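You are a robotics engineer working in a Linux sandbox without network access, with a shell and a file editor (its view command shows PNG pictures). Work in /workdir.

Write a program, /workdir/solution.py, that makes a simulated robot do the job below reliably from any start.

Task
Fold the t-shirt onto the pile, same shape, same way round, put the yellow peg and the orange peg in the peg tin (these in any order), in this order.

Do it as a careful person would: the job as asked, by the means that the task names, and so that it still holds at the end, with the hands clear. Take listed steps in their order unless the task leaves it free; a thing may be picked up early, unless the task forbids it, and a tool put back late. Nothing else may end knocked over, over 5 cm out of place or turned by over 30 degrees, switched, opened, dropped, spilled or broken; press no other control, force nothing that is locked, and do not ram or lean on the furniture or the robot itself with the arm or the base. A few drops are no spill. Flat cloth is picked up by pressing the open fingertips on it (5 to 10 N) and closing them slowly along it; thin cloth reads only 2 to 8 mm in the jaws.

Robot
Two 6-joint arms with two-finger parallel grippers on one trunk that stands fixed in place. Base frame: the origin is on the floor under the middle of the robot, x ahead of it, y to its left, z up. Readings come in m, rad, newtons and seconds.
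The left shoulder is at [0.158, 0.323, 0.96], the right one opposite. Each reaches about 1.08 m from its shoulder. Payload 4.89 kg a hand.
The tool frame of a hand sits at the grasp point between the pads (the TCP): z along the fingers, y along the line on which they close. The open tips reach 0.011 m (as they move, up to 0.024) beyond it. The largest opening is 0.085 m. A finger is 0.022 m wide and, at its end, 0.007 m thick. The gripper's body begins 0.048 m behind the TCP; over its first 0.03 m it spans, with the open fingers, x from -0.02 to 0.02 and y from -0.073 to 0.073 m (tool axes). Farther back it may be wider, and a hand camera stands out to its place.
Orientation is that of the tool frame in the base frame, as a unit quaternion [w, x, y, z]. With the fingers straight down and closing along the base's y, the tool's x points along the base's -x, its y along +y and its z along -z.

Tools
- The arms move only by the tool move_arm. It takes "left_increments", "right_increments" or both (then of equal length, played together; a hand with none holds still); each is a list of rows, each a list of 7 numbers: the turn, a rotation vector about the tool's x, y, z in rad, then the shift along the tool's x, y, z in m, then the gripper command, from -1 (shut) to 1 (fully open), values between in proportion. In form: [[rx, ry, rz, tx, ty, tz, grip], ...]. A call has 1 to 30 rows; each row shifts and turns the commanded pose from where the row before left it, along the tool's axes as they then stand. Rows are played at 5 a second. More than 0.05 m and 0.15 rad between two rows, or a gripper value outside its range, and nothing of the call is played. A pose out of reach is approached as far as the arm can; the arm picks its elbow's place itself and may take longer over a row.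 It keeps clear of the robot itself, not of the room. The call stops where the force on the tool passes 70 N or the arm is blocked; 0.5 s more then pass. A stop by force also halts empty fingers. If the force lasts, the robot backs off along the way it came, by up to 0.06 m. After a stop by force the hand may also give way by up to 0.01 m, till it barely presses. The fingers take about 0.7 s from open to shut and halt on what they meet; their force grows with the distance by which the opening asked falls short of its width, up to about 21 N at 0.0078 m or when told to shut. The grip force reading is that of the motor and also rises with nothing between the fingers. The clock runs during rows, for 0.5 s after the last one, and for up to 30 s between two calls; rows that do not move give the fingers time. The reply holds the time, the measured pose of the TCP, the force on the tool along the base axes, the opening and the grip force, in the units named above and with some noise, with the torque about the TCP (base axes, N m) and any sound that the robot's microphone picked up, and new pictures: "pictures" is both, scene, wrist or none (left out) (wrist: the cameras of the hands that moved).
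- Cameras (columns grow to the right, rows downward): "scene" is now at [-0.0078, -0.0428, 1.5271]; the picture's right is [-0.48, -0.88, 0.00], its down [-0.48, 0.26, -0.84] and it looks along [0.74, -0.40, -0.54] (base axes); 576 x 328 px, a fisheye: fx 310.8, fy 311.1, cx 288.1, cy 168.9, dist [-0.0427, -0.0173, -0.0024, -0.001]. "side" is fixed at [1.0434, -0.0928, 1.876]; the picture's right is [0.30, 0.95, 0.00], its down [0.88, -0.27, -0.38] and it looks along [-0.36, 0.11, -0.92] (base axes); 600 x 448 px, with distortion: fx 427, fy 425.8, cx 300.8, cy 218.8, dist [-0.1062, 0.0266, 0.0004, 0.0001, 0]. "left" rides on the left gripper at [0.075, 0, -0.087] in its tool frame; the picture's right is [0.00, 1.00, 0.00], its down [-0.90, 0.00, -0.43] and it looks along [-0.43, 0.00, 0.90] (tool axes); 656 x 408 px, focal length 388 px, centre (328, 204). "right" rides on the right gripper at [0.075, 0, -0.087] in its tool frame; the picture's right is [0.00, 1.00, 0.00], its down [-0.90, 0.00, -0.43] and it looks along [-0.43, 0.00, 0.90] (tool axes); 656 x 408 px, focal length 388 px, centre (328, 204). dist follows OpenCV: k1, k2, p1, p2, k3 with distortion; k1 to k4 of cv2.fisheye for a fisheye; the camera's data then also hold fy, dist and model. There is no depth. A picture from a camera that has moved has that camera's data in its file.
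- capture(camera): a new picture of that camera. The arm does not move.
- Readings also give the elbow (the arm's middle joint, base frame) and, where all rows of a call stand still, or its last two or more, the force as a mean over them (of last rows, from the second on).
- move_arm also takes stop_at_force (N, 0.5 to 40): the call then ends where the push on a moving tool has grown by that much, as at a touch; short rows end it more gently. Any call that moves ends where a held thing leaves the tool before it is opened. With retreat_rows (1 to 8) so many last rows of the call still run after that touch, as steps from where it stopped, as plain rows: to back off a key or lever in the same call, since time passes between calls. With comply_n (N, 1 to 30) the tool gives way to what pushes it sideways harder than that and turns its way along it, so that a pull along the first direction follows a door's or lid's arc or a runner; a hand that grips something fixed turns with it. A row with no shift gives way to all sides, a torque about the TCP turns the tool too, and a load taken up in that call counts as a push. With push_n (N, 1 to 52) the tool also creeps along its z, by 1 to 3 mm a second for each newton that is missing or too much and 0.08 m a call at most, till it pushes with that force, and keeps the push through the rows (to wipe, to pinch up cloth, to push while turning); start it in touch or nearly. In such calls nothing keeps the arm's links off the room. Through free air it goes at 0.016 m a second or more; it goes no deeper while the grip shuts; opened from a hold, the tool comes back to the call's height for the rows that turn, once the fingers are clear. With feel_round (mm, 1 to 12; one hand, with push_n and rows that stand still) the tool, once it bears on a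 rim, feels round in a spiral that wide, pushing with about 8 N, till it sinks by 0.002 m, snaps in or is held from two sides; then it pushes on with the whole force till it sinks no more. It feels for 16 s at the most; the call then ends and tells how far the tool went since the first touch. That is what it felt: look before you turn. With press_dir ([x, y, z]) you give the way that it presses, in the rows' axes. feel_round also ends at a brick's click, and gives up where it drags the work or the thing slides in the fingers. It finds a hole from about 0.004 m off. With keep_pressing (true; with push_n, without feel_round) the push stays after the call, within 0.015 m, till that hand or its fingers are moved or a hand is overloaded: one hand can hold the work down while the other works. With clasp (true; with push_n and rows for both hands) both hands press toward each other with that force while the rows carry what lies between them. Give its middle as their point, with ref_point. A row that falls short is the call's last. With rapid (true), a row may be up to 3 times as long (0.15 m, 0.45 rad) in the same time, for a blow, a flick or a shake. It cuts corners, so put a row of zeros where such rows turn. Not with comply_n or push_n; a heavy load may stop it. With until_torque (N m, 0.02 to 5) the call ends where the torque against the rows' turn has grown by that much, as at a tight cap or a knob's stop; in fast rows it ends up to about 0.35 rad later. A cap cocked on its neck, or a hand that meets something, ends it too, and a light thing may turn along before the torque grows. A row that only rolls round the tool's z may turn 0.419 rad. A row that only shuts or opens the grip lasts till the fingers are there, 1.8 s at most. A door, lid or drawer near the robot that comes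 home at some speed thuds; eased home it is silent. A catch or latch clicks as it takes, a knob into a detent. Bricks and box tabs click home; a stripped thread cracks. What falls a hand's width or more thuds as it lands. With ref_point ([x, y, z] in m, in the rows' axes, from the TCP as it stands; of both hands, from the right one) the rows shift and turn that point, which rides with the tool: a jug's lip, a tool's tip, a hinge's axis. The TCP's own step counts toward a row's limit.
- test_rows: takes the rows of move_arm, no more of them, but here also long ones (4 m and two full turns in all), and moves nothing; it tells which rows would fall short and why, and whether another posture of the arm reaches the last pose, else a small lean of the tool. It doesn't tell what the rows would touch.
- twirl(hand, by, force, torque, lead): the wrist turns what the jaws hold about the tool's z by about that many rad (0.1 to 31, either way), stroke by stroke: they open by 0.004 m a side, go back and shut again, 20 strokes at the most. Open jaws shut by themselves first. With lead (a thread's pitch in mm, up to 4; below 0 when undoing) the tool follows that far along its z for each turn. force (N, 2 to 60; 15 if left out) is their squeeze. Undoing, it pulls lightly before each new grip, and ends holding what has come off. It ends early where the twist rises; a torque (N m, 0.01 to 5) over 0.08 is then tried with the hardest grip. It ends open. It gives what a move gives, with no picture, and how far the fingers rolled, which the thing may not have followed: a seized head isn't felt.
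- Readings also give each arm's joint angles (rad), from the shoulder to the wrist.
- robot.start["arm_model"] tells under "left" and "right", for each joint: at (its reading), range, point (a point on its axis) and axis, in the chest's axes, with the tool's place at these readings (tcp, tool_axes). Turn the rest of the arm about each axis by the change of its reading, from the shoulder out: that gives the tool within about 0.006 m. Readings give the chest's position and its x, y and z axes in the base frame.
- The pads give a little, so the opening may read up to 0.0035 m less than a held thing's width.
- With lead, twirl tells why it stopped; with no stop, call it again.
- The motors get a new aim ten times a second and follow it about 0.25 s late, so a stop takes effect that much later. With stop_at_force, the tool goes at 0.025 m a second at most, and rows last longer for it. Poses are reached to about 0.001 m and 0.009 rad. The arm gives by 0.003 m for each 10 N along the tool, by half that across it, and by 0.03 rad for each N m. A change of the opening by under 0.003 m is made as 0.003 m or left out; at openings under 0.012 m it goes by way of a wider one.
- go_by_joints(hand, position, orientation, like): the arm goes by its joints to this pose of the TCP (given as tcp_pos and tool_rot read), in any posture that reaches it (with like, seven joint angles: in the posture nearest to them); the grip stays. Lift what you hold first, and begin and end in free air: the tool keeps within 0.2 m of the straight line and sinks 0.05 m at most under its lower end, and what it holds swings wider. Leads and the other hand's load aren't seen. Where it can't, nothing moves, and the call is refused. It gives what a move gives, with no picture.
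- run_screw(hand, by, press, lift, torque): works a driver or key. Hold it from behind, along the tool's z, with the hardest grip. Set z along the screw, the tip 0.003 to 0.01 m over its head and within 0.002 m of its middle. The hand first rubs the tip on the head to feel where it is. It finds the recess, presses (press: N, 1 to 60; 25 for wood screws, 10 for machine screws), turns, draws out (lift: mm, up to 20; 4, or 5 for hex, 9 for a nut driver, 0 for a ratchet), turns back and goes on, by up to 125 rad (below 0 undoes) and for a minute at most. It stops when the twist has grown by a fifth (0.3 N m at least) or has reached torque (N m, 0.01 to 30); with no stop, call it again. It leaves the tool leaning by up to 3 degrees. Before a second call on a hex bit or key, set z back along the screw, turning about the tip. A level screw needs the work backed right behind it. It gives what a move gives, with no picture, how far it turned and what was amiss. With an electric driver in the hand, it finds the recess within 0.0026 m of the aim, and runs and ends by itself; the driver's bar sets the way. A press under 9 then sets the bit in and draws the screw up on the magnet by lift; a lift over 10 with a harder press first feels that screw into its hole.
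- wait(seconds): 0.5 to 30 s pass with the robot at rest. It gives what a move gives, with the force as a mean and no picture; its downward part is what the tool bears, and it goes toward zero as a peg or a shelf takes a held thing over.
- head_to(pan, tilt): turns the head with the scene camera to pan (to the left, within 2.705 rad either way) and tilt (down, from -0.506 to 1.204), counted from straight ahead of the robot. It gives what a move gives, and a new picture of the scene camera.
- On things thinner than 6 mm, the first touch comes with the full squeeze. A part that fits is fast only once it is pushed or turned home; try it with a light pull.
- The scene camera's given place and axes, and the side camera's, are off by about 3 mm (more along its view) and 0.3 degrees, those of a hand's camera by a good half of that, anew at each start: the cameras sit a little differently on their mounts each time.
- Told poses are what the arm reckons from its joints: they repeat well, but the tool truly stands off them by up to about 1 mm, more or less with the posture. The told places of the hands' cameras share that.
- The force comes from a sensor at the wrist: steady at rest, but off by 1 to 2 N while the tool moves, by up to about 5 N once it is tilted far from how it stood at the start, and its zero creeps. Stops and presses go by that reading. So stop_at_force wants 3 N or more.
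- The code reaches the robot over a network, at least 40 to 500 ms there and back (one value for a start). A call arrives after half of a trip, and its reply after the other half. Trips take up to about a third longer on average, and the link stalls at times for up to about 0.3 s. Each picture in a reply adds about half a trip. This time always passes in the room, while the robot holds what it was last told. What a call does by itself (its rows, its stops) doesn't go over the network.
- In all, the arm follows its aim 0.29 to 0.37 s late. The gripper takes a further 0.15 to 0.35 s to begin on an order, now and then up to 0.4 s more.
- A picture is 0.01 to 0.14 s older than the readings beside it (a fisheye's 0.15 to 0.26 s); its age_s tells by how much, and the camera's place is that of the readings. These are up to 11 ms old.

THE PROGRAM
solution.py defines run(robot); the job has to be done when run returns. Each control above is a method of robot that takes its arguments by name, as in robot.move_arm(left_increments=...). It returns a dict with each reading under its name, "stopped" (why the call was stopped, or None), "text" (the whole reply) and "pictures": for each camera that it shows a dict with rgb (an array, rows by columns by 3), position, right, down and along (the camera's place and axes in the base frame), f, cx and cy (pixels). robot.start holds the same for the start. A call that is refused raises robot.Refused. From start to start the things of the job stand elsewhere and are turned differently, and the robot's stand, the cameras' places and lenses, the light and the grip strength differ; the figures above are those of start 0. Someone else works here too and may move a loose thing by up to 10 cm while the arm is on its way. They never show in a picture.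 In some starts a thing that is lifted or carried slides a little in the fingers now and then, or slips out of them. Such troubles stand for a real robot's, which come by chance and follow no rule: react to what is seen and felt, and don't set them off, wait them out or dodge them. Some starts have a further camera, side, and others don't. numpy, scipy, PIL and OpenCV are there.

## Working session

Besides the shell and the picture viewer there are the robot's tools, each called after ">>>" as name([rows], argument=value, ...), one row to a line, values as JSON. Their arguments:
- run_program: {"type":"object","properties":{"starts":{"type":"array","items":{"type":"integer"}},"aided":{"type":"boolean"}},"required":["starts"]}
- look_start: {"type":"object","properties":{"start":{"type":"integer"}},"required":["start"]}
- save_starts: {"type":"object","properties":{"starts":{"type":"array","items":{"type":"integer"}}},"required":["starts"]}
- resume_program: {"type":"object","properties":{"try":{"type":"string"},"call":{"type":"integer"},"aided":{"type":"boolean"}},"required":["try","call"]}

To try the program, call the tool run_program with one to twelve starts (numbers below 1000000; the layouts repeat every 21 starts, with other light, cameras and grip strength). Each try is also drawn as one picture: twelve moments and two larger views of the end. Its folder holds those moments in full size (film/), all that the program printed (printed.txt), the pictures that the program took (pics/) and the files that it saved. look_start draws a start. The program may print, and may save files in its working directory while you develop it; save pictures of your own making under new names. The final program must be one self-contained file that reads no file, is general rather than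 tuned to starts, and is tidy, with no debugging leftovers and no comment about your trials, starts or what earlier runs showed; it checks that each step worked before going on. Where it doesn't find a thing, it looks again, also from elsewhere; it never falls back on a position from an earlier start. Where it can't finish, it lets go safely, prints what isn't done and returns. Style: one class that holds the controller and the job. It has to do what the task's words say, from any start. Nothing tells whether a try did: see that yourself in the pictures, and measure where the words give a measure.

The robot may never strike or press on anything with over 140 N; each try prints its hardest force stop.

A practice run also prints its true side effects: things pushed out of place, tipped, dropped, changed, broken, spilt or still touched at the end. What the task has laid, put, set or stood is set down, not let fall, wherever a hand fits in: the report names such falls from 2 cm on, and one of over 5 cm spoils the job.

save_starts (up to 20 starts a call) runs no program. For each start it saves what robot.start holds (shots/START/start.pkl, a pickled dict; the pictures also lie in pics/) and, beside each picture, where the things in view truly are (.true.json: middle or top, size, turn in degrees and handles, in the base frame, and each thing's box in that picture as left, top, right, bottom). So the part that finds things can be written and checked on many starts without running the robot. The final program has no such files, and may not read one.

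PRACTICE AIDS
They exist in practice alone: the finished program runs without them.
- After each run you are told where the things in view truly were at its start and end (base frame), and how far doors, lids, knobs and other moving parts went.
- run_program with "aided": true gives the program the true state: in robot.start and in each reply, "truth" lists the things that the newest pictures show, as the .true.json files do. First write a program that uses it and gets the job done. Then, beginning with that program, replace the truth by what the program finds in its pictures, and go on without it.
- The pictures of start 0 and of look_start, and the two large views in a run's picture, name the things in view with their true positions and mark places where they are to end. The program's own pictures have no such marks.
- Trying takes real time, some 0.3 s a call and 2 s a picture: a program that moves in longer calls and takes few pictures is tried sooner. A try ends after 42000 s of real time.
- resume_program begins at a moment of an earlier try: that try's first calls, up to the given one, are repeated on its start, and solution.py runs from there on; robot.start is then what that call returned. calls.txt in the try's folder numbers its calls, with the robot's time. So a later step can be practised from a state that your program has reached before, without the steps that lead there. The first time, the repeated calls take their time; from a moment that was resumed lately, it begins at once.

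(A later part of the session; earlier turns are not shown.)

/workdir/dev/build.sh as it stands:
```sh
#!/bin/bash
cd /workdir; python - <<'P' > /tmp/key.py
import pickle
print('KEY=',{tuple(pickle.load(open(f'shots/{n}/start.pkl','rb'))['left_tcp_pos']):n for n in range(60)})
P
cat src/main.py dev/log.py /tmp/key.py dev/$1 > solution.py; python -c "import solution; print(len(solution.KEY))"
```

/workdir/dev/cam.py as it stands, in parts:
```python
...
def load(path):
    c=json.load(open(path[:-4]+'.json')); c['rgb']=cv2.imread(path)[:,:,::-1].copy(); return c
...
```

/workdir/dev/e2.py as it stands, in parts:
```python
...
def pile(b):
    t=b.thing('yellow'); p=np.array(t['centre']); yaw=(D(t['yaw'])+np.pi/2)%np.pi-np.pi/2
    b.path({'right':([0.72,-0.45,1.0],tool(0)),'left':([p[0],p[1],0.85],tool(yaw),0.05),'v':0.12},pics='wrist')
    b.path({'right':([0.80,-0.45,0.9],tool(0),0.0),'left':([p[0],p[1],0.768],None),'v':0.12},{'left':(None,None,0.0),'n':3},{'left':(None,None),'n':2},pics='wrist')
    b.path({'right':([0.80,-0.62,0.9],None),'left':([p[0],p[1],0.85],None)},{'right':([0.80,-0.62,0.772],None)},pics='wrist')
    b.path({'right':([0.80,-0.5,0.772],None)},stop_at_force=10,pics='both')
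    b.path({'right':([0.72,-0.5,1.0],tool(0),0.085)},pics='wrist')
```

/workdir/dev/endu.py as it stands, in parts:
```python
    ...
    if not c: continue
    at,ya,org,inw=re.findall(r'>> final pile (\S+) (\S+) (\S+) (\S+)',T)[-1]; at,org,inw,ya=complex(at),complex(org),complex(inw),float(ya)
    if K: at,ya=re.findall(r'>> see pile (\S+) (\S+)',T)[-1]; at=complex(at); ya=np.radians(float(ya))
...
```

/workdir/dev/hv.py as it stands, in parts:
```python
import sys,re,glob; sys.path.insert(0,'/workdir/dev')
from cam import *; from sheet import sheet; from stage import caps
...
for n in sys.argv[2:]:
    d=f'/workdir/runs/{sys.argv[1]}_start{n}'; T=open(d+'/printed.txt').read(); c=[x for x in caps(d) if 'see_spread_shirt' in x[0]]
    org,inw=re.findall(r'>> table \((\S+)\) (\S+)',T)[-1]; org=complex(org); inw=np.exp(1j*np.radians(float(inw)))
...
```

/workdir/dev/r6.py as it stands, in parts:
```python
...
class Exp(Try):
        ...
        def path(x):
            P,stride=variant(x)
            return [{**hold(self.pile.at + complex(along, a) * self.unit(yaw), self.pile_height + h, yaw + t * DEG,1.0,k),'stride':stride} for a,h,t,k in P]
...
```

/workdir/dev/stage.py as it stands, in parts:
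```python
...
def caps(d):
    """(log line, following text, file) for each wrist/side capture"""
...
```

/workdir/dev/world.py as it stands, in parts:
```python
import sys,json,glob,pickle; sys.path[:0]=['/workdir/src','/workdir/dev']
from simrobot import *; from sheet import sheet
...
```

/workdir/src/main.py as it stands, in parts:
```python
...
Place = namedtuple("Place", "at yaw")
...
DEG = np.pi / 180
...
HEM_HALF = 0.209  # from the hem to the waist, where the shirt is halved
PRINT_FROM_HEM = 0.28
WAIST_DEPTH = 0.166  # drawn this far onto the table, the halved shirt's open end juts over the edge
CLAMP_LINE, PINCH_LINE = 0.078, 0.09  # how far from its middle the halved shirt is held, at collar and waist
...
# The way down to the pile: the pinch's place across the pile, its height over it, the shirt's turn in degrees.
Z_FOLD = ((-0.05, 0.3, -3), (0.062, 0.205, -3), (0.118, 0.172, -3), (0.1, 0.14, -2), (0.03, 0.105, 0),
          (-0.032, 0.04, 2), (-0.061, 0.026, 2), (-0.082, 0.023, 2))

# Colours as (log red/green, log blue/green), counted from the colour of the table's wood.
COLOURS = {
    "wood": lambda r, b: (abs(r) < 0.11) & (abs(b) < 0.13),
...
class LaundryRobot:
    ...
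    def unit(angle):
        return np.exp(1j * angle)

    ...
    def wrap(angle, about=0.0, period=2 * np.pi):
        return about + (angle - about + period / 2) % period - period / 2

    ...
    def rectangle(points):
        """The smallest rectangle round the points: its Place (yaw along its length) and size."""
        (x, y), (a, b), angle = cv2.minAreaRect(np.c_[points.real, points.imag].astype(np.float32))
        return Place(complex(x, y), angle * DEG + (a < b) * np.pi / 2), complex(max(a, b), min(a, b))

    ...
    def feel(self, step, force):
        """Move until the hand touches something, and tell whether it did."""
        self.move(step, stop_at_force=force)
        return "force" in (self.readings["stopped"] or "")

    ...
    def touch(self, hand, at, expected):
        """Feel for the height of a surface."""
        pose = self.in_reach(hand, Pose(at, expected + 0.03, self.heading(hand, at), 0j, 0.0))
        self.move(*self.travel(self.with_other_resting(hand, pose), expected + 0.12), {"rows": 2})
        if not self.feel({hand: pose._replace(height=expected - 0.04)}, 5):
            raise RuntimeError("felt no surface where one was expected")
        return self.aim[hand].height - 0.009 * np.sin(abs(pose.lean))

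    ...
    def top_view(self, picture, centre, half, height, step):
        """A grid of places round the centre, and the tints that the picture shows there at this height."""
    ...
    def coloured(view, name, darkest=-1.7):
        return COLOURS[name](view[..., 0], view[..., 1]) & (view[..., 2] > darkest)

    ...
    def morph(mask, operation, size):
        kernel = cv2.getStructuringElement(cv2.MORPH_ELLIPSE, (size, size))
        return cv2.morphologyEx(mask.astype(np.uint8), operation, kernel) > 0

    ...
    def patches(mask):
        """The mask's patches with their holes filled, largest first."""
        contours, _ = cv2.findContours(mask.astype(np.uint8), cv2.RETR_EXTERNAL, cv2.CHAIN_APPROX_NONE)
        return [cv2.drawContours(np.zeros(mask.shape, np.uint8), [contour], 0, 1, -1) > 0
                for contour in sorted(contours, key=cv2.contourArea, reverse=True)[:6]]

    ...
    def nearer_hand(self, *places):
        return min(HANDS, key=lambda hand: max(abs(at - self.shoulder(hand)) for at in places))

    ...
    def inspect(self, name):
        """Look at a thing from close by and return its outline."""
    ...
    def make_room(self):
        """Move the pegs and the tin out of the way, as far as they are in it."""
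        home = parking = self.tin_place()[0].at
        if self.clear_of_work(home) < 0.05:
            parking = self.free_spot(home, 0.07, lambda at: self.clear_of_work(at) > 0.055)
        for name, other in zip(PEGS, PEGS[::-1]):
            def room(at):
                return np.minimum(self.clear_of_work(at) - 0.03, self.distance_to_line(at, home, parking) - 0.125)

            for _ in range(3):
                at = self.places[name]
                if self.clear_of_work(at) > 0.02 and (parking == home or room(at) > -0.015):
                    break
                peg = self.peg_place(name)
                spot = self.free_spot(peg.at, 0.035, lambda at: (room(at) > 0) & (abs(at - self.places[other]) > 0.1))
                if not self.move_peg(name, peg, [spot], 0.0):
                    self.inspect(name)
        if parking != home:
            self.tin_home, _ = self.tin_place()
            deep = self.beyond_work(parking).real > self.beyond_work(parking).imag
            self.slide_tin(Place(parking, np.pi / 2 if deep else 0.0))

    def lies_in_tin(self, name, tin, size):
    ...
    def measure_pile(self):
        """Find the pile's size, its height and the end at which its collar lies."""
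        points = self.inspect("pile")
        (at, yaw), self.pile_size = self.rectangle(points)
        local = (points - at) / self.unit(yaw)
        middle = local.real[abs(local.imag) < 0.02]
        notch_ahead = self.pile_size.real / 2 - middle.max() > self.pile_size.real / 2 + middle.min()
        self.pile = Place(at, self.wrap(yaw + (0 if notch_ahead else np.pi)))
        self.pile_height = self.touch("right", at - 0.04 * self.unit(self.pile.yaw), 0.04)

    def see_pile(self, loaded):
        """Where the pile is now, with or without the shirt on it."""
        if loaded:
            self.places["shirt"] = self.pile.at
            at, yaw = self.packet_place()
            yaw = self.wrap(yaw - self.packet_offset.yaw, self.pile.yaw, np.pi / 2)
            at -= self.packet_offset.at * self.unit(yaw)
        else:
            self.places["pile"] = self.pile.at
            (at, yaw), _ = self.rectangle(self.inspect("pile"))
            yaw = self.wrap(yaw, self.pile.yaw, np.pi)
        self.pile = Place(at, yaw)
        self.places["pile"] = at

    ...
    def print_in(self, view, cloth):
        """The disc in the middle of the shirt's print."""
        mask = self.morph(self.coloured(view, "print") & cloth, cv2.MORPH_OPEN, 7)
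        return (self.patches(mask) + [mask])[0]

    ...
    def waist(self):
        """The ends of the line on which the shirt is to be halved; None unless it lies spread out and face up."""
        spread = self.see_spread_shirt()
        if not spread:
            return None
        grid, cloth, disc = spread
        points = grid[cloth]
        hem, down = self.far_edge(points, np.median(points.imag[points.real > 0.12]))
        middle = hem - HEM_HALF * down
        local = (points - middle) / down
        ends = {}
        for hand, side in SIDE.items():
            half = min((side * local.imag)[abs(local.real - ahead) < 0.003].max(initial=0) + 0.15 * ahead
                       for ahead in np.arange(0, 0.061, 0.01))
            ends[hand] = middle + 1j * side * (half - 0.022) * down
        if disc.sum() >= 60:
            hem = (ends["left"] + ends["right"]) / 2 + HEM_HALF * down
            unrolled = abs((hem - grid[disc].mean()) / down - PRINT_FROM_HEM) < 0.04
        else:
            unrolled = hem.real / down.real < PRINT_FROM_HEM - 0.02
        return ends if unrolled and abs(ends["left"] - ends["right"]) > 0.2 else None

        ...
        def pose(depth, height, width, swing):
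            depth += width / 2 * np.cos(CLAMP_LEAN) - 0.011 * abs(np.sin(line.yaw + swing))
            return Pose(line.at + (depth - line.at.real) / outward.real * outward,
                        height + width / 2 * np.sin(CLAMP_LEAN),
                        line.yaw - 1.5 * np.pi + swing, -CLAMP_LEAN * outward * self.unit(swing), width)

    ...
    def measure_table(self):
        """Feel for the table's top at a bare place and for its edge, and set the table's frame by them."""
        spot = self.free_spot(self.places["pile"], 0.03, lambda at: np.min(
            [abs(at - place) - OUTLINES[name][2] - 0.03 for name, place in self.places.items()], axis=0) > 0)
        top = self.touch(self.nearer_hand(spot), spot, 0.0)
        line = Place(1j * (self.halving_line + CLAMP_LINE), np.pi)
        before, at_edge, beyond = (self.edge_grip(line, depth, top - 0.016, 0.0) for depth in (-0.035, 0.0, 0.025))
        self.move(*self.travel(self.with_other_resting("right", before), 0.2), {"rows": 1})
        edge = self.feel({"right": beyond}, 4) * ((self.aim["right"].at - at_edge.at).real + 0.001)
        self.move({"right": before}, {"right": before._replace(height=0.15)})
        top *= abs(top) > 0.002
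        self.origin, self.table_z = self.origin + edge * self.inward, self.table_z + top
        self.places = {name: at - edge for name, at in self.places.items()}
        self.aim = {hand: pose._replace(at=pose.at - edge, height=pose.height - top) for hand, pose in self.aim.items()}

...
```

View /workdir/v/s.png

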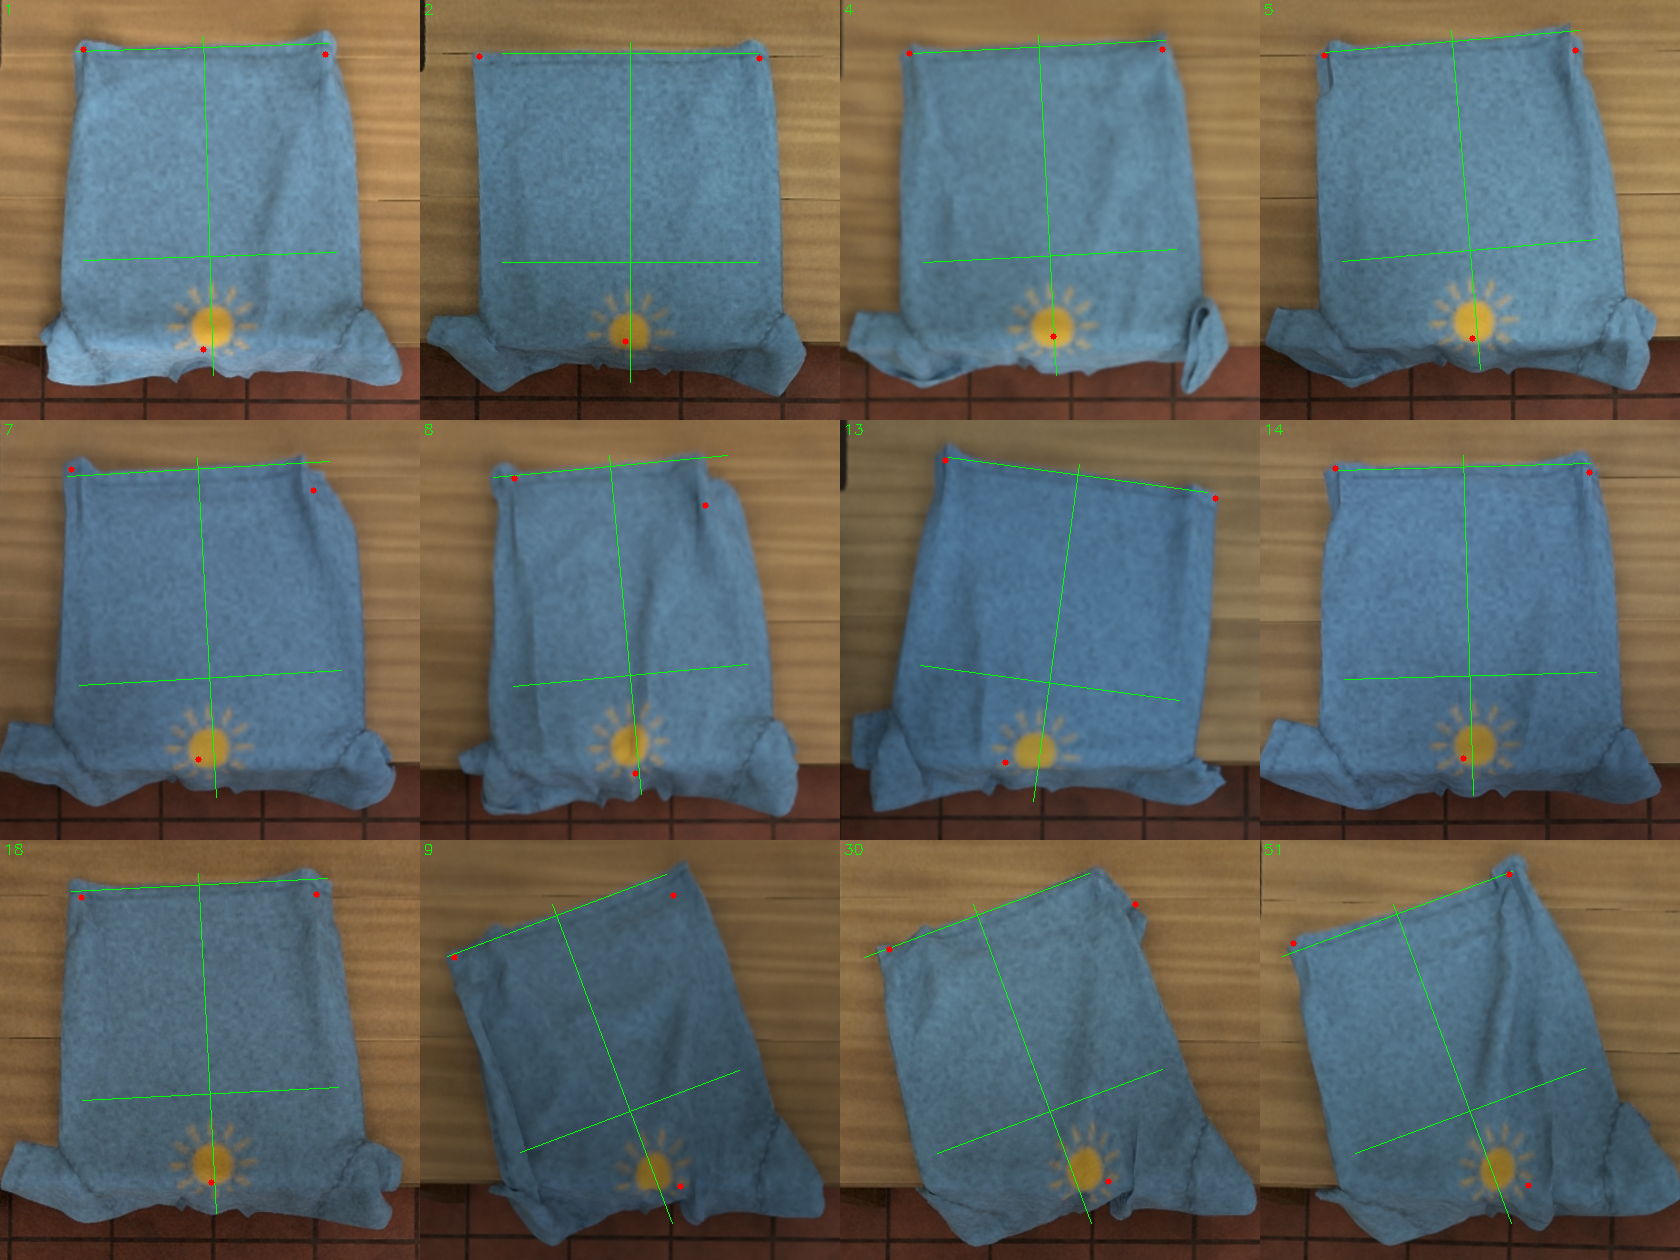

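```bash
cd /workdir; cat > dev/met.py <<'P'
"""met.py glob: outline measures of the first packet look"""
import sys,re,glob; sys.path[:0]=['/workdir/dev','/workdir/src']
import numpy as np, main as S, cv2
from cam import load; from stage import caps
class T(S.LaundryRobot):
    def __init__(s): s.table_z=0.74; s.places={}
A=[]
for d in sorted(sum((glob.glob('/workdir/runs/'+g) for g in sys.argv[1:]),[]),key=lambda d:int(d.split('start')[1])):
    X=open(d+'/printed.txt').read(); c=[x for x in caps(d) if 'packet_place' in x[0]]
    m=re.search(r'>> final pile (\S+) (\S+) (\S+) (\S+)',X)
    if not c or not m: continue
    t=T(); t.origin=complex(m[3]); t.inward=complex(m[4]); at=complex(m[1]); yaw=float(m[2])
    p={k:np.array(v) if isinstance(v,list) else v for k,v in load(c[0][2]).items()}
    g,v=t.top_view(p,at,0.2,0.055,0.001); cl=t.patches(t.morph(t.coloured(v,'shirt'),cv2.MORPH_OPEN,5))[0]
    L=(g[cl]-at)/t.unit(yaw)*1000; disc=t.print_in(v,cl); D=((g[disc]-at)/t.unit(yaw)*1000).mean()
    (_,ry),size=t.rectangle(L); side=lambda x:(L.imag[abs(L.real-x)<3].min(),L.imag[abs(L.real-x)<3].max())
    end=lambda y:(L.real[abs(L.imag-y)<3].min(),L.real[abs(L.imag-y)<3].max())
    row=[L.real.min(),L.real.max(),L.imag.min(),L.imag.max(),*side(-75),*side(0),*side(65),*end(-60),*end(60),D.real,D.imag,100*len(L)/size.real/size.imag,100*len(L)/np.ptp(L.real)/np.ptp(L.imag)]
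    A.append(row); nk=re.search(r'>> packet .*?neck \((\S+)',X)
    if len(A)==1: print(' '*11,*[f'{s:>5}' for s in 'xmin xmax ymin ymax nW fW nM fM nC fC wN cN wF cF px py fill fillP'.split()])
    print(d[-11:],*[f'{x:5.0f}' for x in row],nk[1] if nk else '')
print('mean       ',*[f'{x:5.0f}' for x in np.mean(A,0)]); print('sd         ',*[f'{x:5.0f}' for x in np.std(A,0)])
P
python dev/met.py '015_*'; python dev/met.py '016_*'
```

```text
             xmin  xmax  ymin  ymax    nW    fW    nM    fM    nC    fC    wN    cN    wF    cF    px    py  fill fillP
015_start41  -125   106   -98   103   -96    94   -98   103   -98   100  -123   100  -123    94   -50    -3    91    91 98-15j
015_start42  -126   107   -99    97   -92    89   -97    96   -99    96  -124   101  -107    98   -53     2    88    86 97-23j
015_start43  -127   104  -100   102   -96    71  -100    91   -99   102  -127    92  -103   101   -59     4    84    84 91+2j
015_start46  -126   107   -99    94   -96    82   -98    90   -98    93  -125   101  -122    91   -53    -1    89    89 96-20j
015_start47  -129   107   -98   110   -94    91   -97   102   -96   109  -128    93  -116   107   -59    -0    85    85 91-19j
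015_start48  -121   111   -99   100   -96    84   -98    95   -99    99  -120   109  -121   100   -49     1    90    90 104-12j
015_start49  -125   105  -100    91   -97    79   -99    89  -100    91  -120    99  -110   103   -56    -5    89    89 99-27j
015_start55  -122   114  -101   100   -94    84   -95    98   -99    99  -122   113  -111   102   -45    -1    88    87 103-24j
015_start56  -131   110  -100   102   -94    93   -98   101  -100   101  -129    96  -122    95   -52    -4    87    86 85-8j
015_start57  -126   111   -96   106   -95   103   -95   106   -93   104  -126   111  -119    94   -43    -6    90    90 96-28j
015_start59  -121   121   -99    96   -92    76   -98    89   -99    96  -121   107   -92   113   -47    -5    84    84 109-26j
mean         -125   109   -99   100   -95    86   -98    96   -98    99  -124   102  -113   100   -51    -2    88    87
sd              3     5     1     5     2     9     1     6     2     5     3     7     9     6     5     3     2     3
             xmin  xmax  ymin  ymax    nW    fW    nM    fM    nC    fC    wN    cN    wF    cF    px    py  fill fillP
016_start60  -131   103  -113    92  -112    80  -107    91  -102    91  -128   103  -123    80   -60   -19    89    88 
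016_start61  -116   117   -97   109   -90    90   -96   103   -96   108  -115   101  -108   106   -43    10    86    86 
016_start65  -115   123   -99   113   -91    95   -97   107   -98   111  -115   105  -108   116   -39    12    87    86 
016_start66  -116   112  -103    99   -98    87  -102    95  -102    99  -112    99  -106   106   -42    -3    89    89 
016_start71  -117   119  -101   109   -95    81  -100    99  -100   109  -116   113  -103   107   -38     8    84    84 
016_start73  -117   122   -99   113   -83    89   -97   106   -99   112  -117   103  -106   108   -42    16    84    83 
016_start74  -126   114   -98   117   -93   104   -97   113   -96   115  -126    91  -112   104   -46     9    85    85 
016_start75  -120   113  -100    98   -89    83   -99    93   -99    96  -120    98  -114   104   -43    13    88    87 
016_start76  -122   113   -97   112   -92    77   -90   100   -96   110  -115   112  -120    96   -46     3    83    83 
016_start79  -121   114  -102   101   -99    84  -102    98  -100   100  -117   112  -108   108   -46     0    88    88 
016_start93  -114   116  -100    89   -93    73   -99    82  -100    87  -112   109  -112   109   -35    12    88    88 
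mean         -120   115  -101   105   -94    86   -99    99   -99   104  -118   104  -111   104   -44     6    87    86
sd              5     5     4     9     7     8     4     8     2     9     5     7     6     9     6    10     2     2
```

```bash
cd /workdir; python - <<'P'
s=open('src/main.py').read()
old=s[s.index("Z_FOLD = ("):s.index("\n# Colours as")]
new='''Z_FOLD = ((-0.05, 0.3, -9), (0.076, 0.205, -9), (0.118, 0.172, -9), (0.1, 0.14, -8), (0.03, 0.119, 3),
          (-0.032, 0.04, 5), (-0.06, 0.026, 2), (-0.079, 0.023, 2))
'''
s=s.replace(old,new)
s=s.replace('''PRINT_FROM_HEM = 0.28
''','''HEM_SLANT = 3 * DEG  # the pinches draw the hem's upper layer out of square by this much
PRINT_FROM_HEM = 0.28
''')
s=s.replace('''        middle = hem - HEM_HALF * down
''','''        down *= self.unit(-HEM_SLANT)
        middle = hem - HEM_HALF * down
''')
s=s.replace('''        """Feel for the height of a surface."""''','''        """Feel for a surface near this height, and return its height or None."""''')
s=s.replace('''        if not self.feel({hand: pose._replace(height=expected - 0.04)}, 5):
            raise RuntimeError("felt no surface where one was expected")
''','''        if not self.feel({hand: pose._replace(height=expected - 0.04)}, 5):
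            return None
''')
old=s[s.index("        points = self.inspect(\"pile\")\n"):s.index("    def see_pile")]
new='''        for _ in range(3):
            points = self.inspect("pile")
            (at, yaw), self.pile_size = self.rectangle(points)
            local = (points - at) / self.unit(yaw)
            middle = local.real[abs(local.imag) < 0.02]
            notch_ahead = middle.max() + middle.min() < 0
            self.pile = Place(at, self.wrap(yaw + (0 if notch_ahead else np.pi)))
            self.pile_height = self.touch("right", at - 0.04 * self.unit(self.pile.yaw), 0.04)
            if self.pile_height and self.pile_height > 0.02:
                return
        raise RuntimeError("the pile cannot be felt where it is seen")

'''
s=s.replace(old,new)
s=s.replace('''        top = self.touch(self.nearer_hand(spot), spot, 0.0)
''','''        top = self.touch(self.nearer_hand(spot), spot, 0.0)
        if top is None:
            raise RuntimeError("the table cannot be felt where it is seen")
''')
open('src/main.py','w').write(s)
P
bash dev/build.sh r5.py; for n in "n=3,pa=-20" "n=13,pa=-6" "n=9"; do timeout 150 python dev/w5.py "$n" 2>&1 | grep -E "Traceback|Error|Not done|>> final|\? fold" | uniq | cut -c1-200 | head -12; done; cp src/main.py src/main_018.py
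```

```text
60
[78 139.8|9] >> final pile 0.1192-0.2116j -1.6926 0.7000+0.0000j 1.0000+0.0000j
[98 182.5|13] >> final pile 0.1103-0.1213j -1.6828 0.7500+0.0000j 1.0000+0.0000j
  ? fold_onto_pile<fold_onto_pile left at 0.05+0.04j z0.08 spare 0.060 yaw-head 152 q6 144 lean 21-1j
  ? fold_onto_pile<fold_onto_pile left at 0.03+0.03j z0.07 spare 0.077 yaw-head 150 q6 142 lean 21-2j
  ? fold_onto_pile<fold_onto_pile left at 0.01+0.02j z0.07 spare 0.087 yaw-head 151 q6 143 lean 21-2j
  ? fold_onto_pile<fold_onto_pile left at 0.01+0.02j z0.07 spare 0.086 yaw-head 151 q6 143 lean 21-2j
  ? fold_onto_pile<fold_onto_pile left at 0.01+0.02j z0.15 spare 0.075 yaw-head 151 q6 143 lean 21-2j
[74 137.7|8] >> final pile 0.1327-0.0082j -0.8988 0.6000+0.0000j 1.0000+0.0000j
```

```bash
cd /workdir; ls runs | tail -15; wc -l src/main.py solution.py; diff src/main.py src/main_018.py && echo same; cat dev/build.sh
```

```text
016_start76
016_start79
016_start93
017_start1
017_start13
017_start14
017_start18
017_start2
017_start30
017_start4
017_start5
017_start51
017_start7
017_start8
017_start9
  1147 src/main.py
  1256 solution.py
  2403 total
same
#!/bin/bash
cd /workdir; python - <<'P' > /tmp/key.py
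import pickle
print('KEY=',{tuple(pickle.load(open(f'shots/{n}/start.pkl','rb'))['left_tcp_pos']):n for n in range(60)})
P
cat src/main.py dev/log.py /tmp/key.py dev/$1 > solution.py; python -c "import solution; print(len(solution.KEY))"
```

```bash
cd /workdir; sed -n 1,420p src/main.py
```

```text
"""Fold a crumpled t-shirt onto its pile, then put two pegs in the peg tin.

Places are complex numbers in the table's frame: the real part is the depth from
the table's near edge, the imaginary part runs to the left along that edge.
Heights are counted from the table top.
"""
from collections import namedtuple

import cv2
import numpy as np
from scipy.spatial.transform import Rotation

# A pose of the fingertips. `lean` is the way the fingers point, as long as their angle from upright.
Pose = namedtuple("Pose", "at height yaw lean width")
Place = namedtuple("Place", "at yaw")

HANDS = ("left", "right")
SIDE = {"left": 1, "right": -1}
DEG = np.pi / 180
DOWN = np.diag([-1.0, 1.0, -1.0])
FULL_OPENING = 0.085
USUAL_TABLE_HEIGHT = 0.74
FRONT_FACE = 0.016  # seen from the head, the table's front face adds this much to its top
UPRIGHT_REACH, LEANED_REACH = 0.915, 1.05
CORNERS = np.array([1 + 1j, -1 + 1j, -1 - 1j, 1 - 1j])
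PEGS = ("yellow peg", "orange peg")
PINCH_WIDTH = 0.035
HEM_DEPTH = 0.27  # how far the hem is drawn onto the table, with the chest hanging over the edge
HEM_HALF = 0.209  # from the hem to the waist, where the shirt is halved
HEM_SLANT = 3 * DEG  # the pinches draw the hem's upper layer out of square by this much
PRINT_FROM_HEM = 0.28
WAIST_DEPTH = 0.166  # drawn this far onto the table, the halved shirt's open end juts over the edge
CLAMP_LINE, PINCH_LINE = 0.078, 0.09  # how far from its middle the halved shirt is held, at collar and waist
CLAMP_LEAN = 70 * DEG
LAYER = 0.0012  # what one layer of cloth reads between the fingers
WAIST_ON_PILE = -0.113  # where the waist comes down, along the pile from its middle
# The way down to the pile: the pinch's place across the pile, its height over it, the shirt's turn in degrees.
Z_FOLD = ((-0.05, 0.3, -9), (0.076, 0.205, -9), (0.118, 0.172, -9), (0.1, 0.14, -8), (0.03, 0.119, 3),
          (-0.032, 0.04, 5), (-0.06, 0.026, 2), (-0.079, 0.023, 2))

# Colours as (log red/green, log blue/green), counted from the colour of the table's wood.
COLOURS = {
    "wood": lambda r, b: (abs(r) < 0.11) & (abs(b) < 0.13),
    "shirt": lambda r, b: (b - r > 0.8) & (b > 0.3),
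    "print": lambda r, b: (b < 0.15) & (r > -0.3),
    "pile": lambda r, b: (r > 0.33) & (b > 0.14),
    "tin": lambda r, b: (r < -0.36) & (b < 0.2),
    "yellow peg": lambda r, b: (b < -0.4) & (r < 0.24) & (r > -0.3),
    "orange peg": lambda r, b: (r > 0.3) & (b < -0.1),
}
# Seen from afar, these things' tints are paler by these factors.
FADED = {"pile": (1.5, 1, 1), "yellow peg": (2, 2, 1), "orange peg": (2, 2, 1)}
# The height at which a thing's outline is seen, and the least area and greatest radius of that outline.
OUTLINES = {
    "shirt": (0.006, 0.012, 0.35),
    "pile": (0.03, 0.028, 0.2),
    "tin": (0.036, 0.008, 0.125),
    "yellow peg": (0.011, 0.0003, 0.065),
    "orange peg": (0.011, 0.0003, 0.065),
}


class LaundryRobot:
    def __init__(self, robot):
        self.robot = robot
        self.readings = dict(robot.start)
        self.table_z = USUAL_TABLE_HEIGHT
        self.origin, self.inward = 0j, 1 + 0j
        self.table_ends = (0.0, 0.0)
        self.places = {}
        self.aim = {}
        self.safe_poses = {}
        self.picture = None
        self.pile = self.pile_home = self.pile_spot = self.pile_size = self.pile_height = None
        self.tin_home = self.spread_spot = self.shirt_line = self.halving_line = self.packet_offset = None
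        self.hem_way = 0.0
        self.read_aims()

    # ------------------------------------------------------------------ geometry

    @staticmethod
    def unit(angle):
        return np.exp(1j * angle)

    @staticmethod
    def wrap(angle, about=0.0, period=2 * np.pi):
        return about + (angle - about + period / 2) % period - period / 2

    @staticmethod
    def tip_length(width):
        """How far the fingertips reach beyond the TCP at this opening."""
        return np.sqrt(0.0572 ** 2 - max(width / 2 - 0.005, 0) ** 2) - 0.0332

    @staticmethod
    def distance_to_line(points, start, end):
        along = np.clip(((points - start) / (end - start + 1e-9)).real, 0, 1)
        return abs(points - start - along * (end - start))

    @staticmethod
    def rectangle(points):
        """The smallest rectangle round the points: its Place (yaw along its length) and size."""
        (x, y), (a, b), angle = cv2.minAreaRect(np.c_[points.real, points.imag].astype(np.float32))
        return Place(complex(x, y), angle * DEG + (a < b) * np.pi / 2), complex(max(a, b), min(a, b))

    def to_base(self, at, height):
        flat = self.origin + np.asarray(at) * self.inward
        return np.stack([flat.real, flat.imag, np.broadcast_to(self.table_z + height, flat.shape)], -1)

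    def to_table(self, point):
        return (complex(point[0], point[1]) - self.origin) / self.inward

    def shoulder(self, hand):
        return self.to_table(self.robot.start["arm_model"][hand]["point"][0])

    def heading(self, hand, at):
        return np.angle(at - self.shoulder(hand))

    def tool_frame(self, pose):
        """The TCP and the tool's axes in the base frame."""
        lean = pose.lean * self.inward
        axes = (Rotation.from_rotvec([lean.imag, -lean.real, 0])
                * Rotation.from_rotvec([0, 0, pose.yaw + np.angle(self.inward)])).as_matrix() @ DOWN
        return self.to_base(pose.at, pose.height) - self.tip_length(pose.width) * axes[:, 2], axes

    def measured_pose(self, hand, width, about):
        w, x, y, z = self.readings[hand + "_tool_rot"]
        axes = Rotation.from_quat([x, y, z, w]).as_matrix()
        tip = np.array(self.readings[hand + "_tcp_pos"]) + self.tip_length(width) * axes[:, 2]
        lean = np.arccos(np.clip(-axes[2, 2], -1, 1)) * self.unit(np.arctan2(axes[1, 2], axes[0, 2]))
        upright = Rotation.from_rotvec([-lean.imag, lean.real, 0]).as_matrix() @ axes @ DOWN
        yaw = np.arctan2(upright[1, 0], upright[0, 0]) - np.angle(self.inward)
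        return Pose(self.to_table(tip), tip[2] - self.table_z, self.wrap(yaw, about), lean / self.inward, width)

    def spare_reach(self, hand, pose):
        """How much farther the arm could stretch in this pose."""
        tilt, length = abs(pose.lean), 0.242 + self.tip_length(pose.width)
        aside = pose.lean * np.sinc(tilt / np.pi)
        wrist = pose.at - length * aside - self.shoulder(hand)
        rise = self.table_z + pose.height + length * np.cos(tilt) - self.robot.start["chest position"][2]
        ahead = self.unit(np.angle(wrist) + SIDE[hand] * np.arcsin(np.minimum(0.134 / abs(wrist), 1)))
        pitch = np.arctan2((aside / ahead).real, np.cos(tilt))
        return 0.817 - np.hypot((wrist / ahead).real - 0.1 * np.cos(pitch), rise - 0.1 * np.sin(pitch))

    def in_reach(self, hand, pose):
        """The pose, leaned away from the shoulder as far as the arm needs to get there."""
        step = 2 * DEG * self.unit(self.heading(hand, pose.at))
        while self.spare_reach(hand, pose) < 0.01 and abs(pose.lean) < 75 * DEG:
            pose = pose._replace(lean=pose.lean + step)
        return pose

    def level_in_reach(self, hand, pose, spare):
        """The pose brought into reach, first by the lean that keeps both fingertips level."""
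        step = 2 * DEG * self.unit(self.wrap(pose.yaw, self.heading(hand, pose.at), np.pi))
        while self.spare_reach(hand, pose) < spare and abs(pose.lean + step) < 40 * DEG:
            pose = pose._replace(lean=pose.lean + step)
        return self.in_reach(hand, pose)

    def grip_pose(self, hand, at, yaw, width, play=0.0, most_lean=42):
        """A pose with both fingertips level, as upright and as near this yaw as reach allows, or None."""
        heading = self.heading(hand, at)
        turns = np.arange(-play, play + 1, 5)
        options = sorted(((lean, turn) for lean in range(0, most_lean + 1, 3) for turn in turns),
                         key=lambda option: option[0] + 0.7 * abs(option[1]))
        for lean, turn in options:
            way = self.wrap(yaw + turn * DEG, heading, np.pi)
            pose = Pose(at, 0.0, way, lean * DEG * self.unit(way), width)
            if self.spare_reach(hand, pose) > 0.01:
                return pose
        return None

    # ------------------------------------------------------------------ motion

    def call(self, control, **arguments):
        reply = getattr(self.robot, control)(**arguments)
        self.readings.update(reply)
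        return reply

    def read_aims(self):
        for hand in HANDS:
            width = min(self.readings[hand + "_opening"], FULL_OPENING)
            self.aim[hand] = self.measured_pose(hand, width, 0.0)

    def force(self, hand):
        return np.array(self.readings[hand + "_ft_force"])

    def opening(self, hand):
        return self.readings[hand + "_opening"]

    def move(self, *steps, **options):
        """Play the steps and tell whether the hands got to their end.

        A step maps hands to poses; "stride" is its longest row (m), "rows" their least number.
        """
        hands = [hand for hand in HANDS if any(hand in step for step in steps)]
        rows = {hand: [] for hand in hands}
        for step in steps:
            goals = {hand: step.get(hand, self.aim[hand]) for hand in hands}
            stride, count = step.get("stride", 0.048), step.get("rows", 1)
            for hand, goal in goals.items():
                start = self.aim[hand]
                shift = np.linalg.norm(self.tool_frame(goal)[0] - self.tool_frame(start)[0])
                turn = np.hypot(goal.yaw - start.yaw, abs(goal.lean - start.lean))
                count = max(count, int(np.ceil(max(shift / stride, turn / (2.9 * max(stride, 0.048))))))
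            for hand, goal in goals.items():
                rows[hand] += self.rows_between(self.aim[hand], goal, count)
                self.aim[hand] = goal
        for first in range(0, len(rows[hands[0]]), 30):
            part = {hand + "_increments": rows[hand][first:first + 30] for hand in hands}
            table = np.concatenate(list(part.values()))
            rapid = (np.linalg.norm(table[:, :3], axis=1).max() > 0.149
                     or np.linalg.norm(table[:, 3:6], axis=1).max() > 0.0499)
            reply = self.call("move_arm", **part, **options, **({"rapid": True} if rapid else {}))
            if reply["stopped"]:
                break
        misses = [self.settle_aim(hand, reply["stopped"], hand not in steps[-1]) for hand in hands]
        return not reply["stopped"] and max(misses) < 0.03

    def settle_aim(self, hand, stopped, resting):
        """Return how far a hand is from its aim, and take its measured place as the aim if it
        was stopped, fell short or rests in free air."""
        aim = self.aim[hand]
        measured = self.measured_pose(hand, aim.width, aim.yaw)
        miss = np.linalg.norm(self.tool_frame(aim)[0] - self.tool_frame(measured)[0])
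        astray = stopped or miss > 0.012
        turned = np.hypot(measured.yaw - aim.yaw, abs(measured.lean - aim.lean)) > 0.03
        if astray and (turned or "measured" in (stopped or "")):
            self.aim[hand] = measured
        elif astray or resting and np.linalg.norm(self.force(hand)) < 8:
            self.aim[hand] = aim._replace(at=measured.at, height=measured.height)
        return miss

    def feel(self, step, force):
        """Move until the hand touches something, and tell whether it did."""
        self.move(step, stop_at_force=force)
        return "force" in (self.readings["stopped"] or "")

    def rows_between(self, start, goal, count):
        rows = []
        tcp, axes = self.tool_frame(start)
        for index in range(1, count + 1):
            pose = Pose(*(a + (b - a) * index / count for a, b in zip(start, goal)))
            next_tcp, next_axes = self.tool_frame(pose)
            row = [*Rotation.from_matrix(axes.T @ next_axes).as_rotvec(), *(axes.T @ (next_tcp - tcp)),
                   np.clip(2 * pose.width / FULL_OPENING - 1, -1, 1)]
            rows.append([float(value) for value in row])
            tcp, axes = next_tcp, next_axes
        return rows

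    def raised(self, hand, pose, height):
        return self.in_reach(hand, pose._replace(height=height))

    def rest_pose(self, hand):
        return Pose(self.shoulder(hand) + 0.4, 0.3, 0.0, 0j, FULL_OPENING)

    def travel(self, goals, clearance=0.12):
        """Steps that take hands to these poses, up and over whatever lies on the table."""
        up = {hand: self.raised(hand, self.aim[hand], clearance)
              for hand in goals if self.aim[hand].height < clearance - 0.01}
        over = {hand: self.raised(hand, goal, max(goal.height, clearance)) for hand, goal in goals.items()}
        steps = [{**up, "stride": 0.07}] if up else []
        steps.append({**over, "stride": 0.12})
        if any(goal.height < clearance for goal in goals.values()):
            steps.append({**goals, "stride": 0.06})
        return steps

    def rest(self):
        self.move(*self.travel({hand: self.rest_pose(hand) for hand in HANDS}))

    def with_other_resting(self, hand, pose):
        return {**{other: self.rest_pose(other) for other in HANDS}, hand: pose}

    def touch(self, hand, at, expected):
        """Feel for a surface near this height, and return its height or None."""
        pose = self.in_reach(hand, Pose(at, expected + 0.03, self.heading(hand, at), 0j, 0.0))
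        self.move(*self.travel(self.with_other_resting(hand, pose), expected + 0.12), {"rows": 2})
        if not self.feel({hand: pose._replace(height=expected - 0.04)}, 5):
            return None
        return self.aim[hand].height - 0.009 * np.sin(abs(pose.lean))

    # ------------------------------------------------------------------ vision

    @staticmethod
    def project(camera, points):
        ray = (points - camera["position"]) @ np.array([camera["right"], camera["down"], camera["along"]]).T
        flat = (ray[..., 0] + 1j * ray[..., 1]) / np.maximum(ray[..., 2], 1e-3)
        if camera.get("model") == "fisheye":
            angle = np.minimum(np.arctan(abs(flat)), 1.3)
            flat = flat / (abs(flat) + 1e-9) * angle * np.polyval([*camera["dist"][::-1], 1], angle ** 2)
        return (camera["f"] * flat.real + camera["cx"],
                camera.get("fy", camera["f"]) * flat.imag + camera["cy"])

    @staticmethod
    def tints(picture):
        """Log red/green, log blue/green and log brightness of each pixel, counted from the wood's."""
        logs = np.log(cv2.GaussianBlur(picture["rgb"].astype(np.float32), (0, 0), 0.6) + 4)
        tints = np.dstack([logs[..., 0] - logs[..., 1], logs[..., 2] - logs[..., 1], logs[..., 1]])
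        lit = tints[tints[..., 2] > 3.5]
        counts, reds, blues = np.histogram2d(lit[:, 0], lit[:, 1], [40, 50], [[0.05, 0.45], [-0.7, -0.2]])
        counts = cv2.GaussianBlur(counts, (0, 0), 2)
        peaks = (counts == cv2.dilate(counts, np.ones((7, 7)))) & (counts >= 0.12 * counts.max())
        yellowest = blues[:-1] < blues[peaks.any(axis=0).argmax()] + 0.12
        red, blue = np.unravel_index((counts * yellowest).argmax(), counts.shape)
        wood = lit[(abs(lit[:, 0] - reds[red]) < 0.06) & (abs(lit[:, 1] - blues[blue]) < 0.06)]
        return tints - (np.median(wood, axis=0) if len(wood) > 500 else np.float32([0.22, -0.39, 4.6]))

    def top_view(self, picture, centre, half, height, step):
        """A grid of places round the centre, and the tints that the picture shows there at this height."""
        if "tints" not in picture:
            picture["tints"] = self.tints(picture)
        ticks = np.arange(-half, half, step)
        grid = centre + ticks[:, None] + 1j * ticks[None, :]
        columns, rows = self.project(picture, self.to_base(grid, height))
        return grid, cv2.remap(picture["tints"], columns.astype(np.float32), rows.astype(np.float32),
                               cv2.INTER_LINEAR, borderValue=(0, 0, -9))

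    @staticmethod
    def coloured(view, name, darkest=-1.7):
        return COLOURS[name](view[..., 0], view[..., 1]) & (view[..., 2] > darkest)

    @staticmethod
    def morph(mask, operation, size):
        kernel = cv2.getStructuringElement(cv2.MORPH_ELLIPSE, (size, size))
        return cv2.morphologyEx(mask.astype(np.uint8), operation, kernel) > 0

    @staticmethod
    def patches(mask):
        """The mask's patches with their holes filled, largest first."""
        contours, _ = cv2.findContours(mask.astype(np.uint8), cv2.RETR_EXTERNAL, cv2.CHAIN_APPROX_NONE)
        return [cv2.drawContours(np.zeros(mask.shape, np.uint8), [contour], 0, 1, -1) > 0
                for contour in sorted(contours, key=cv2.contourArea, reverse=True)[:6]]

    def on_table(self, at, margin=0.0):
        return ((at.real > margin) & (at.real < 0.7 - margin)
                & (at.imag > self.table_ends[0] + margin) & (at.imag < self.table_ends[1] - margin))

    def outline(self, picture, name, centre, half, step, whole=True):
        """The places that a thing covers, or None; unless `whole`, a part of it may be hidden."""
        height, area, radius = OUTLINES[name]
        grid, view = self.top_view(picture, centre, half, height, step)
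        mask = self.coloured(view if whole else view * FADED.get(name, 1), name)
        mask = self.morph(mask & self.on_table(grid, 0.025 if name in PEGS and not whole else 0.0), cv2.MORPH_CLOSE,
                          11 if name in PEGS and whole else 5)
        hidden = view[..., 2] < -1.25
        hidden[[0, -1], :] = hidden[:, [0, -1]] = True
        patches = self.patches(self.morph(mask, cv2.MORPH_OPEN, 3))
        for patch in sorted(patches, key=lambda patch: -(view[patch, :2] ** 4).sum()):
            points = grid[patch]
            if len(points) * step ** 2 < area * (1 if whole else 0.3) or abs(points - points.mean()).max() > radius:
                continue
            inner, outer = (self.morph(patch, cv2.MORPH_DILATE, 2 * int(gap / step) + 1) for gap in (0.008, 0.018))
            ring = outer & ~inner & self.on_table(grid)
            if self.coloured(view, "wood")[ring].mean() > 0.35 and (hidden[ring].mean() < 0.08 or not whole):
                return points
        return None

    def scene_picture(self, pan):
        return self.call("head_to", pan=float(pan), tilt=0.72)["pictures"]["scene"]

    def look_at(self, hand, at, height, way=None):
        """A picture of this place from a hand's camera."""
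        way = self.heading(hand, at) if way is None else way
        pose = Pose(at + (0.09 - 0.58 * height) * self.unit(way), height, way, 0j, FULL_OPENING)
        while self.spare_reach(hand, pose) < 0.01:
            pose = pose._replace(at=pose.at - 0.01 * self.unit(self.heading(hand, pose.at)))
        self.move(*self.travel(self.with_other_resting(hand, pose)), {"rows": 1})
        self.picture = self.call("capture", camera=hand)["pictures"][hand]
        return self.picture

    def nearer_hand(self, *places):
        return min(HANDS, key=lambda hand: max(abs(at - self.shoulder(hand)) for at in places))

    def find_table(self, picture):
        """Set the table's frame from the straight edge of wood that faces the robot."""
        grid, view = self.top_view(picture, self.to_table((0.6, 0)), 1.2, 0.0, 0.005)
        wood = self.morph(self.coloured(view, "wood", -0.75), cv2.MORPH_CLOSE, 3)
        top = np.any([np.zeros_like(wood)] + [patch for patch in self.patches(self.morph(wood, cv2.MORPH_OPEN, 7))
                                              if patch.sum() > 2500], axis=0)
        if top.sum() < 8000:
            return False
        inner = self.origin + grid[top][::10] * self.inward
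        rim = self.origin + grid[top & ~self.morph(top, cv2.MORPH_ERODE, 3)] * self.inward

        def edge_points(angle):
            depth = (rim / self.unit(angle)).real
            lines = np.percentile((inner / self.unit(angle)).real, 8) - np.arange(0, 0.2, 0.004)
            near = abs(depth - lines[:, None]) < 0.007
            return rim[near[near.sum(axis=1).argmax()]]

        rough = max(np.arange(-60, 60, 0.5) * DEG, key=lambda angle: len(edge_points(angle)))
        edge = edge_points(rough) / self.unit(rough)
        if len(edge) < 80 or not 0.3 < edge.real.mean() < 1.0:
            return False
        self.inward = self.unit(rough - np.arctan(np.polyfit(edge.imag, edge.real, 1)[0]))
        self.origin = (np.median((edge_points(rough) / self.inward).real) + FRONT_FACE) * self.inward
        self.table_ends = (0.0, 0.0)
        self.widen_table(picture)
        self.read_aims()
        return True

    def widen_table(self, picture):
        """Let the table's ends take in all of its top that the picture shows."""
        grid, view = self.top_view(picture, 0j, 1.3, 0.0, 0.005)
        wood = self.coloured(view, "wood", -0.75)
        bands = [wood[(grid.real[:, 0] > depth) & (grid.real[:, 0] < depth + 0.06)].mean(axis=0) > 0.9
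                 for depth in (0.01, 0.2, 0.4)]
        top = np.r_[self.table_ends, grid.imag[0, self.morph(np.any(bands, axis=0)[None], cv2.MORPH_OPEN, 9)[0]]]
        self.table_ends = (top.min(), top.max())

    def rough_place(self, picture, name):
        points = self.outline(picture, name, 0.3 + 1j * np.mean(self.table_ends), 0.9, 0.003, whole=False)
        return None if points is None else points.mean()

    def sightings(self, name):
        """Where a thing may be: where it was last seen, then where the head and the hands see it."""
        yield self.places.get(name)
        self.rest()
        yield self.rough_place(self.scene_picture(np.angle(self.inward)), name)
        for at in 0.24 + 1j * np.linspace(self.table_ends[0] + 0.15, self.table_ends[1] - 0.2, 5):
            self.widen_table(self.look_at(self.nearer_hand(at), at, 0.42))
            yield self.rough_place(self.picture, name)
```

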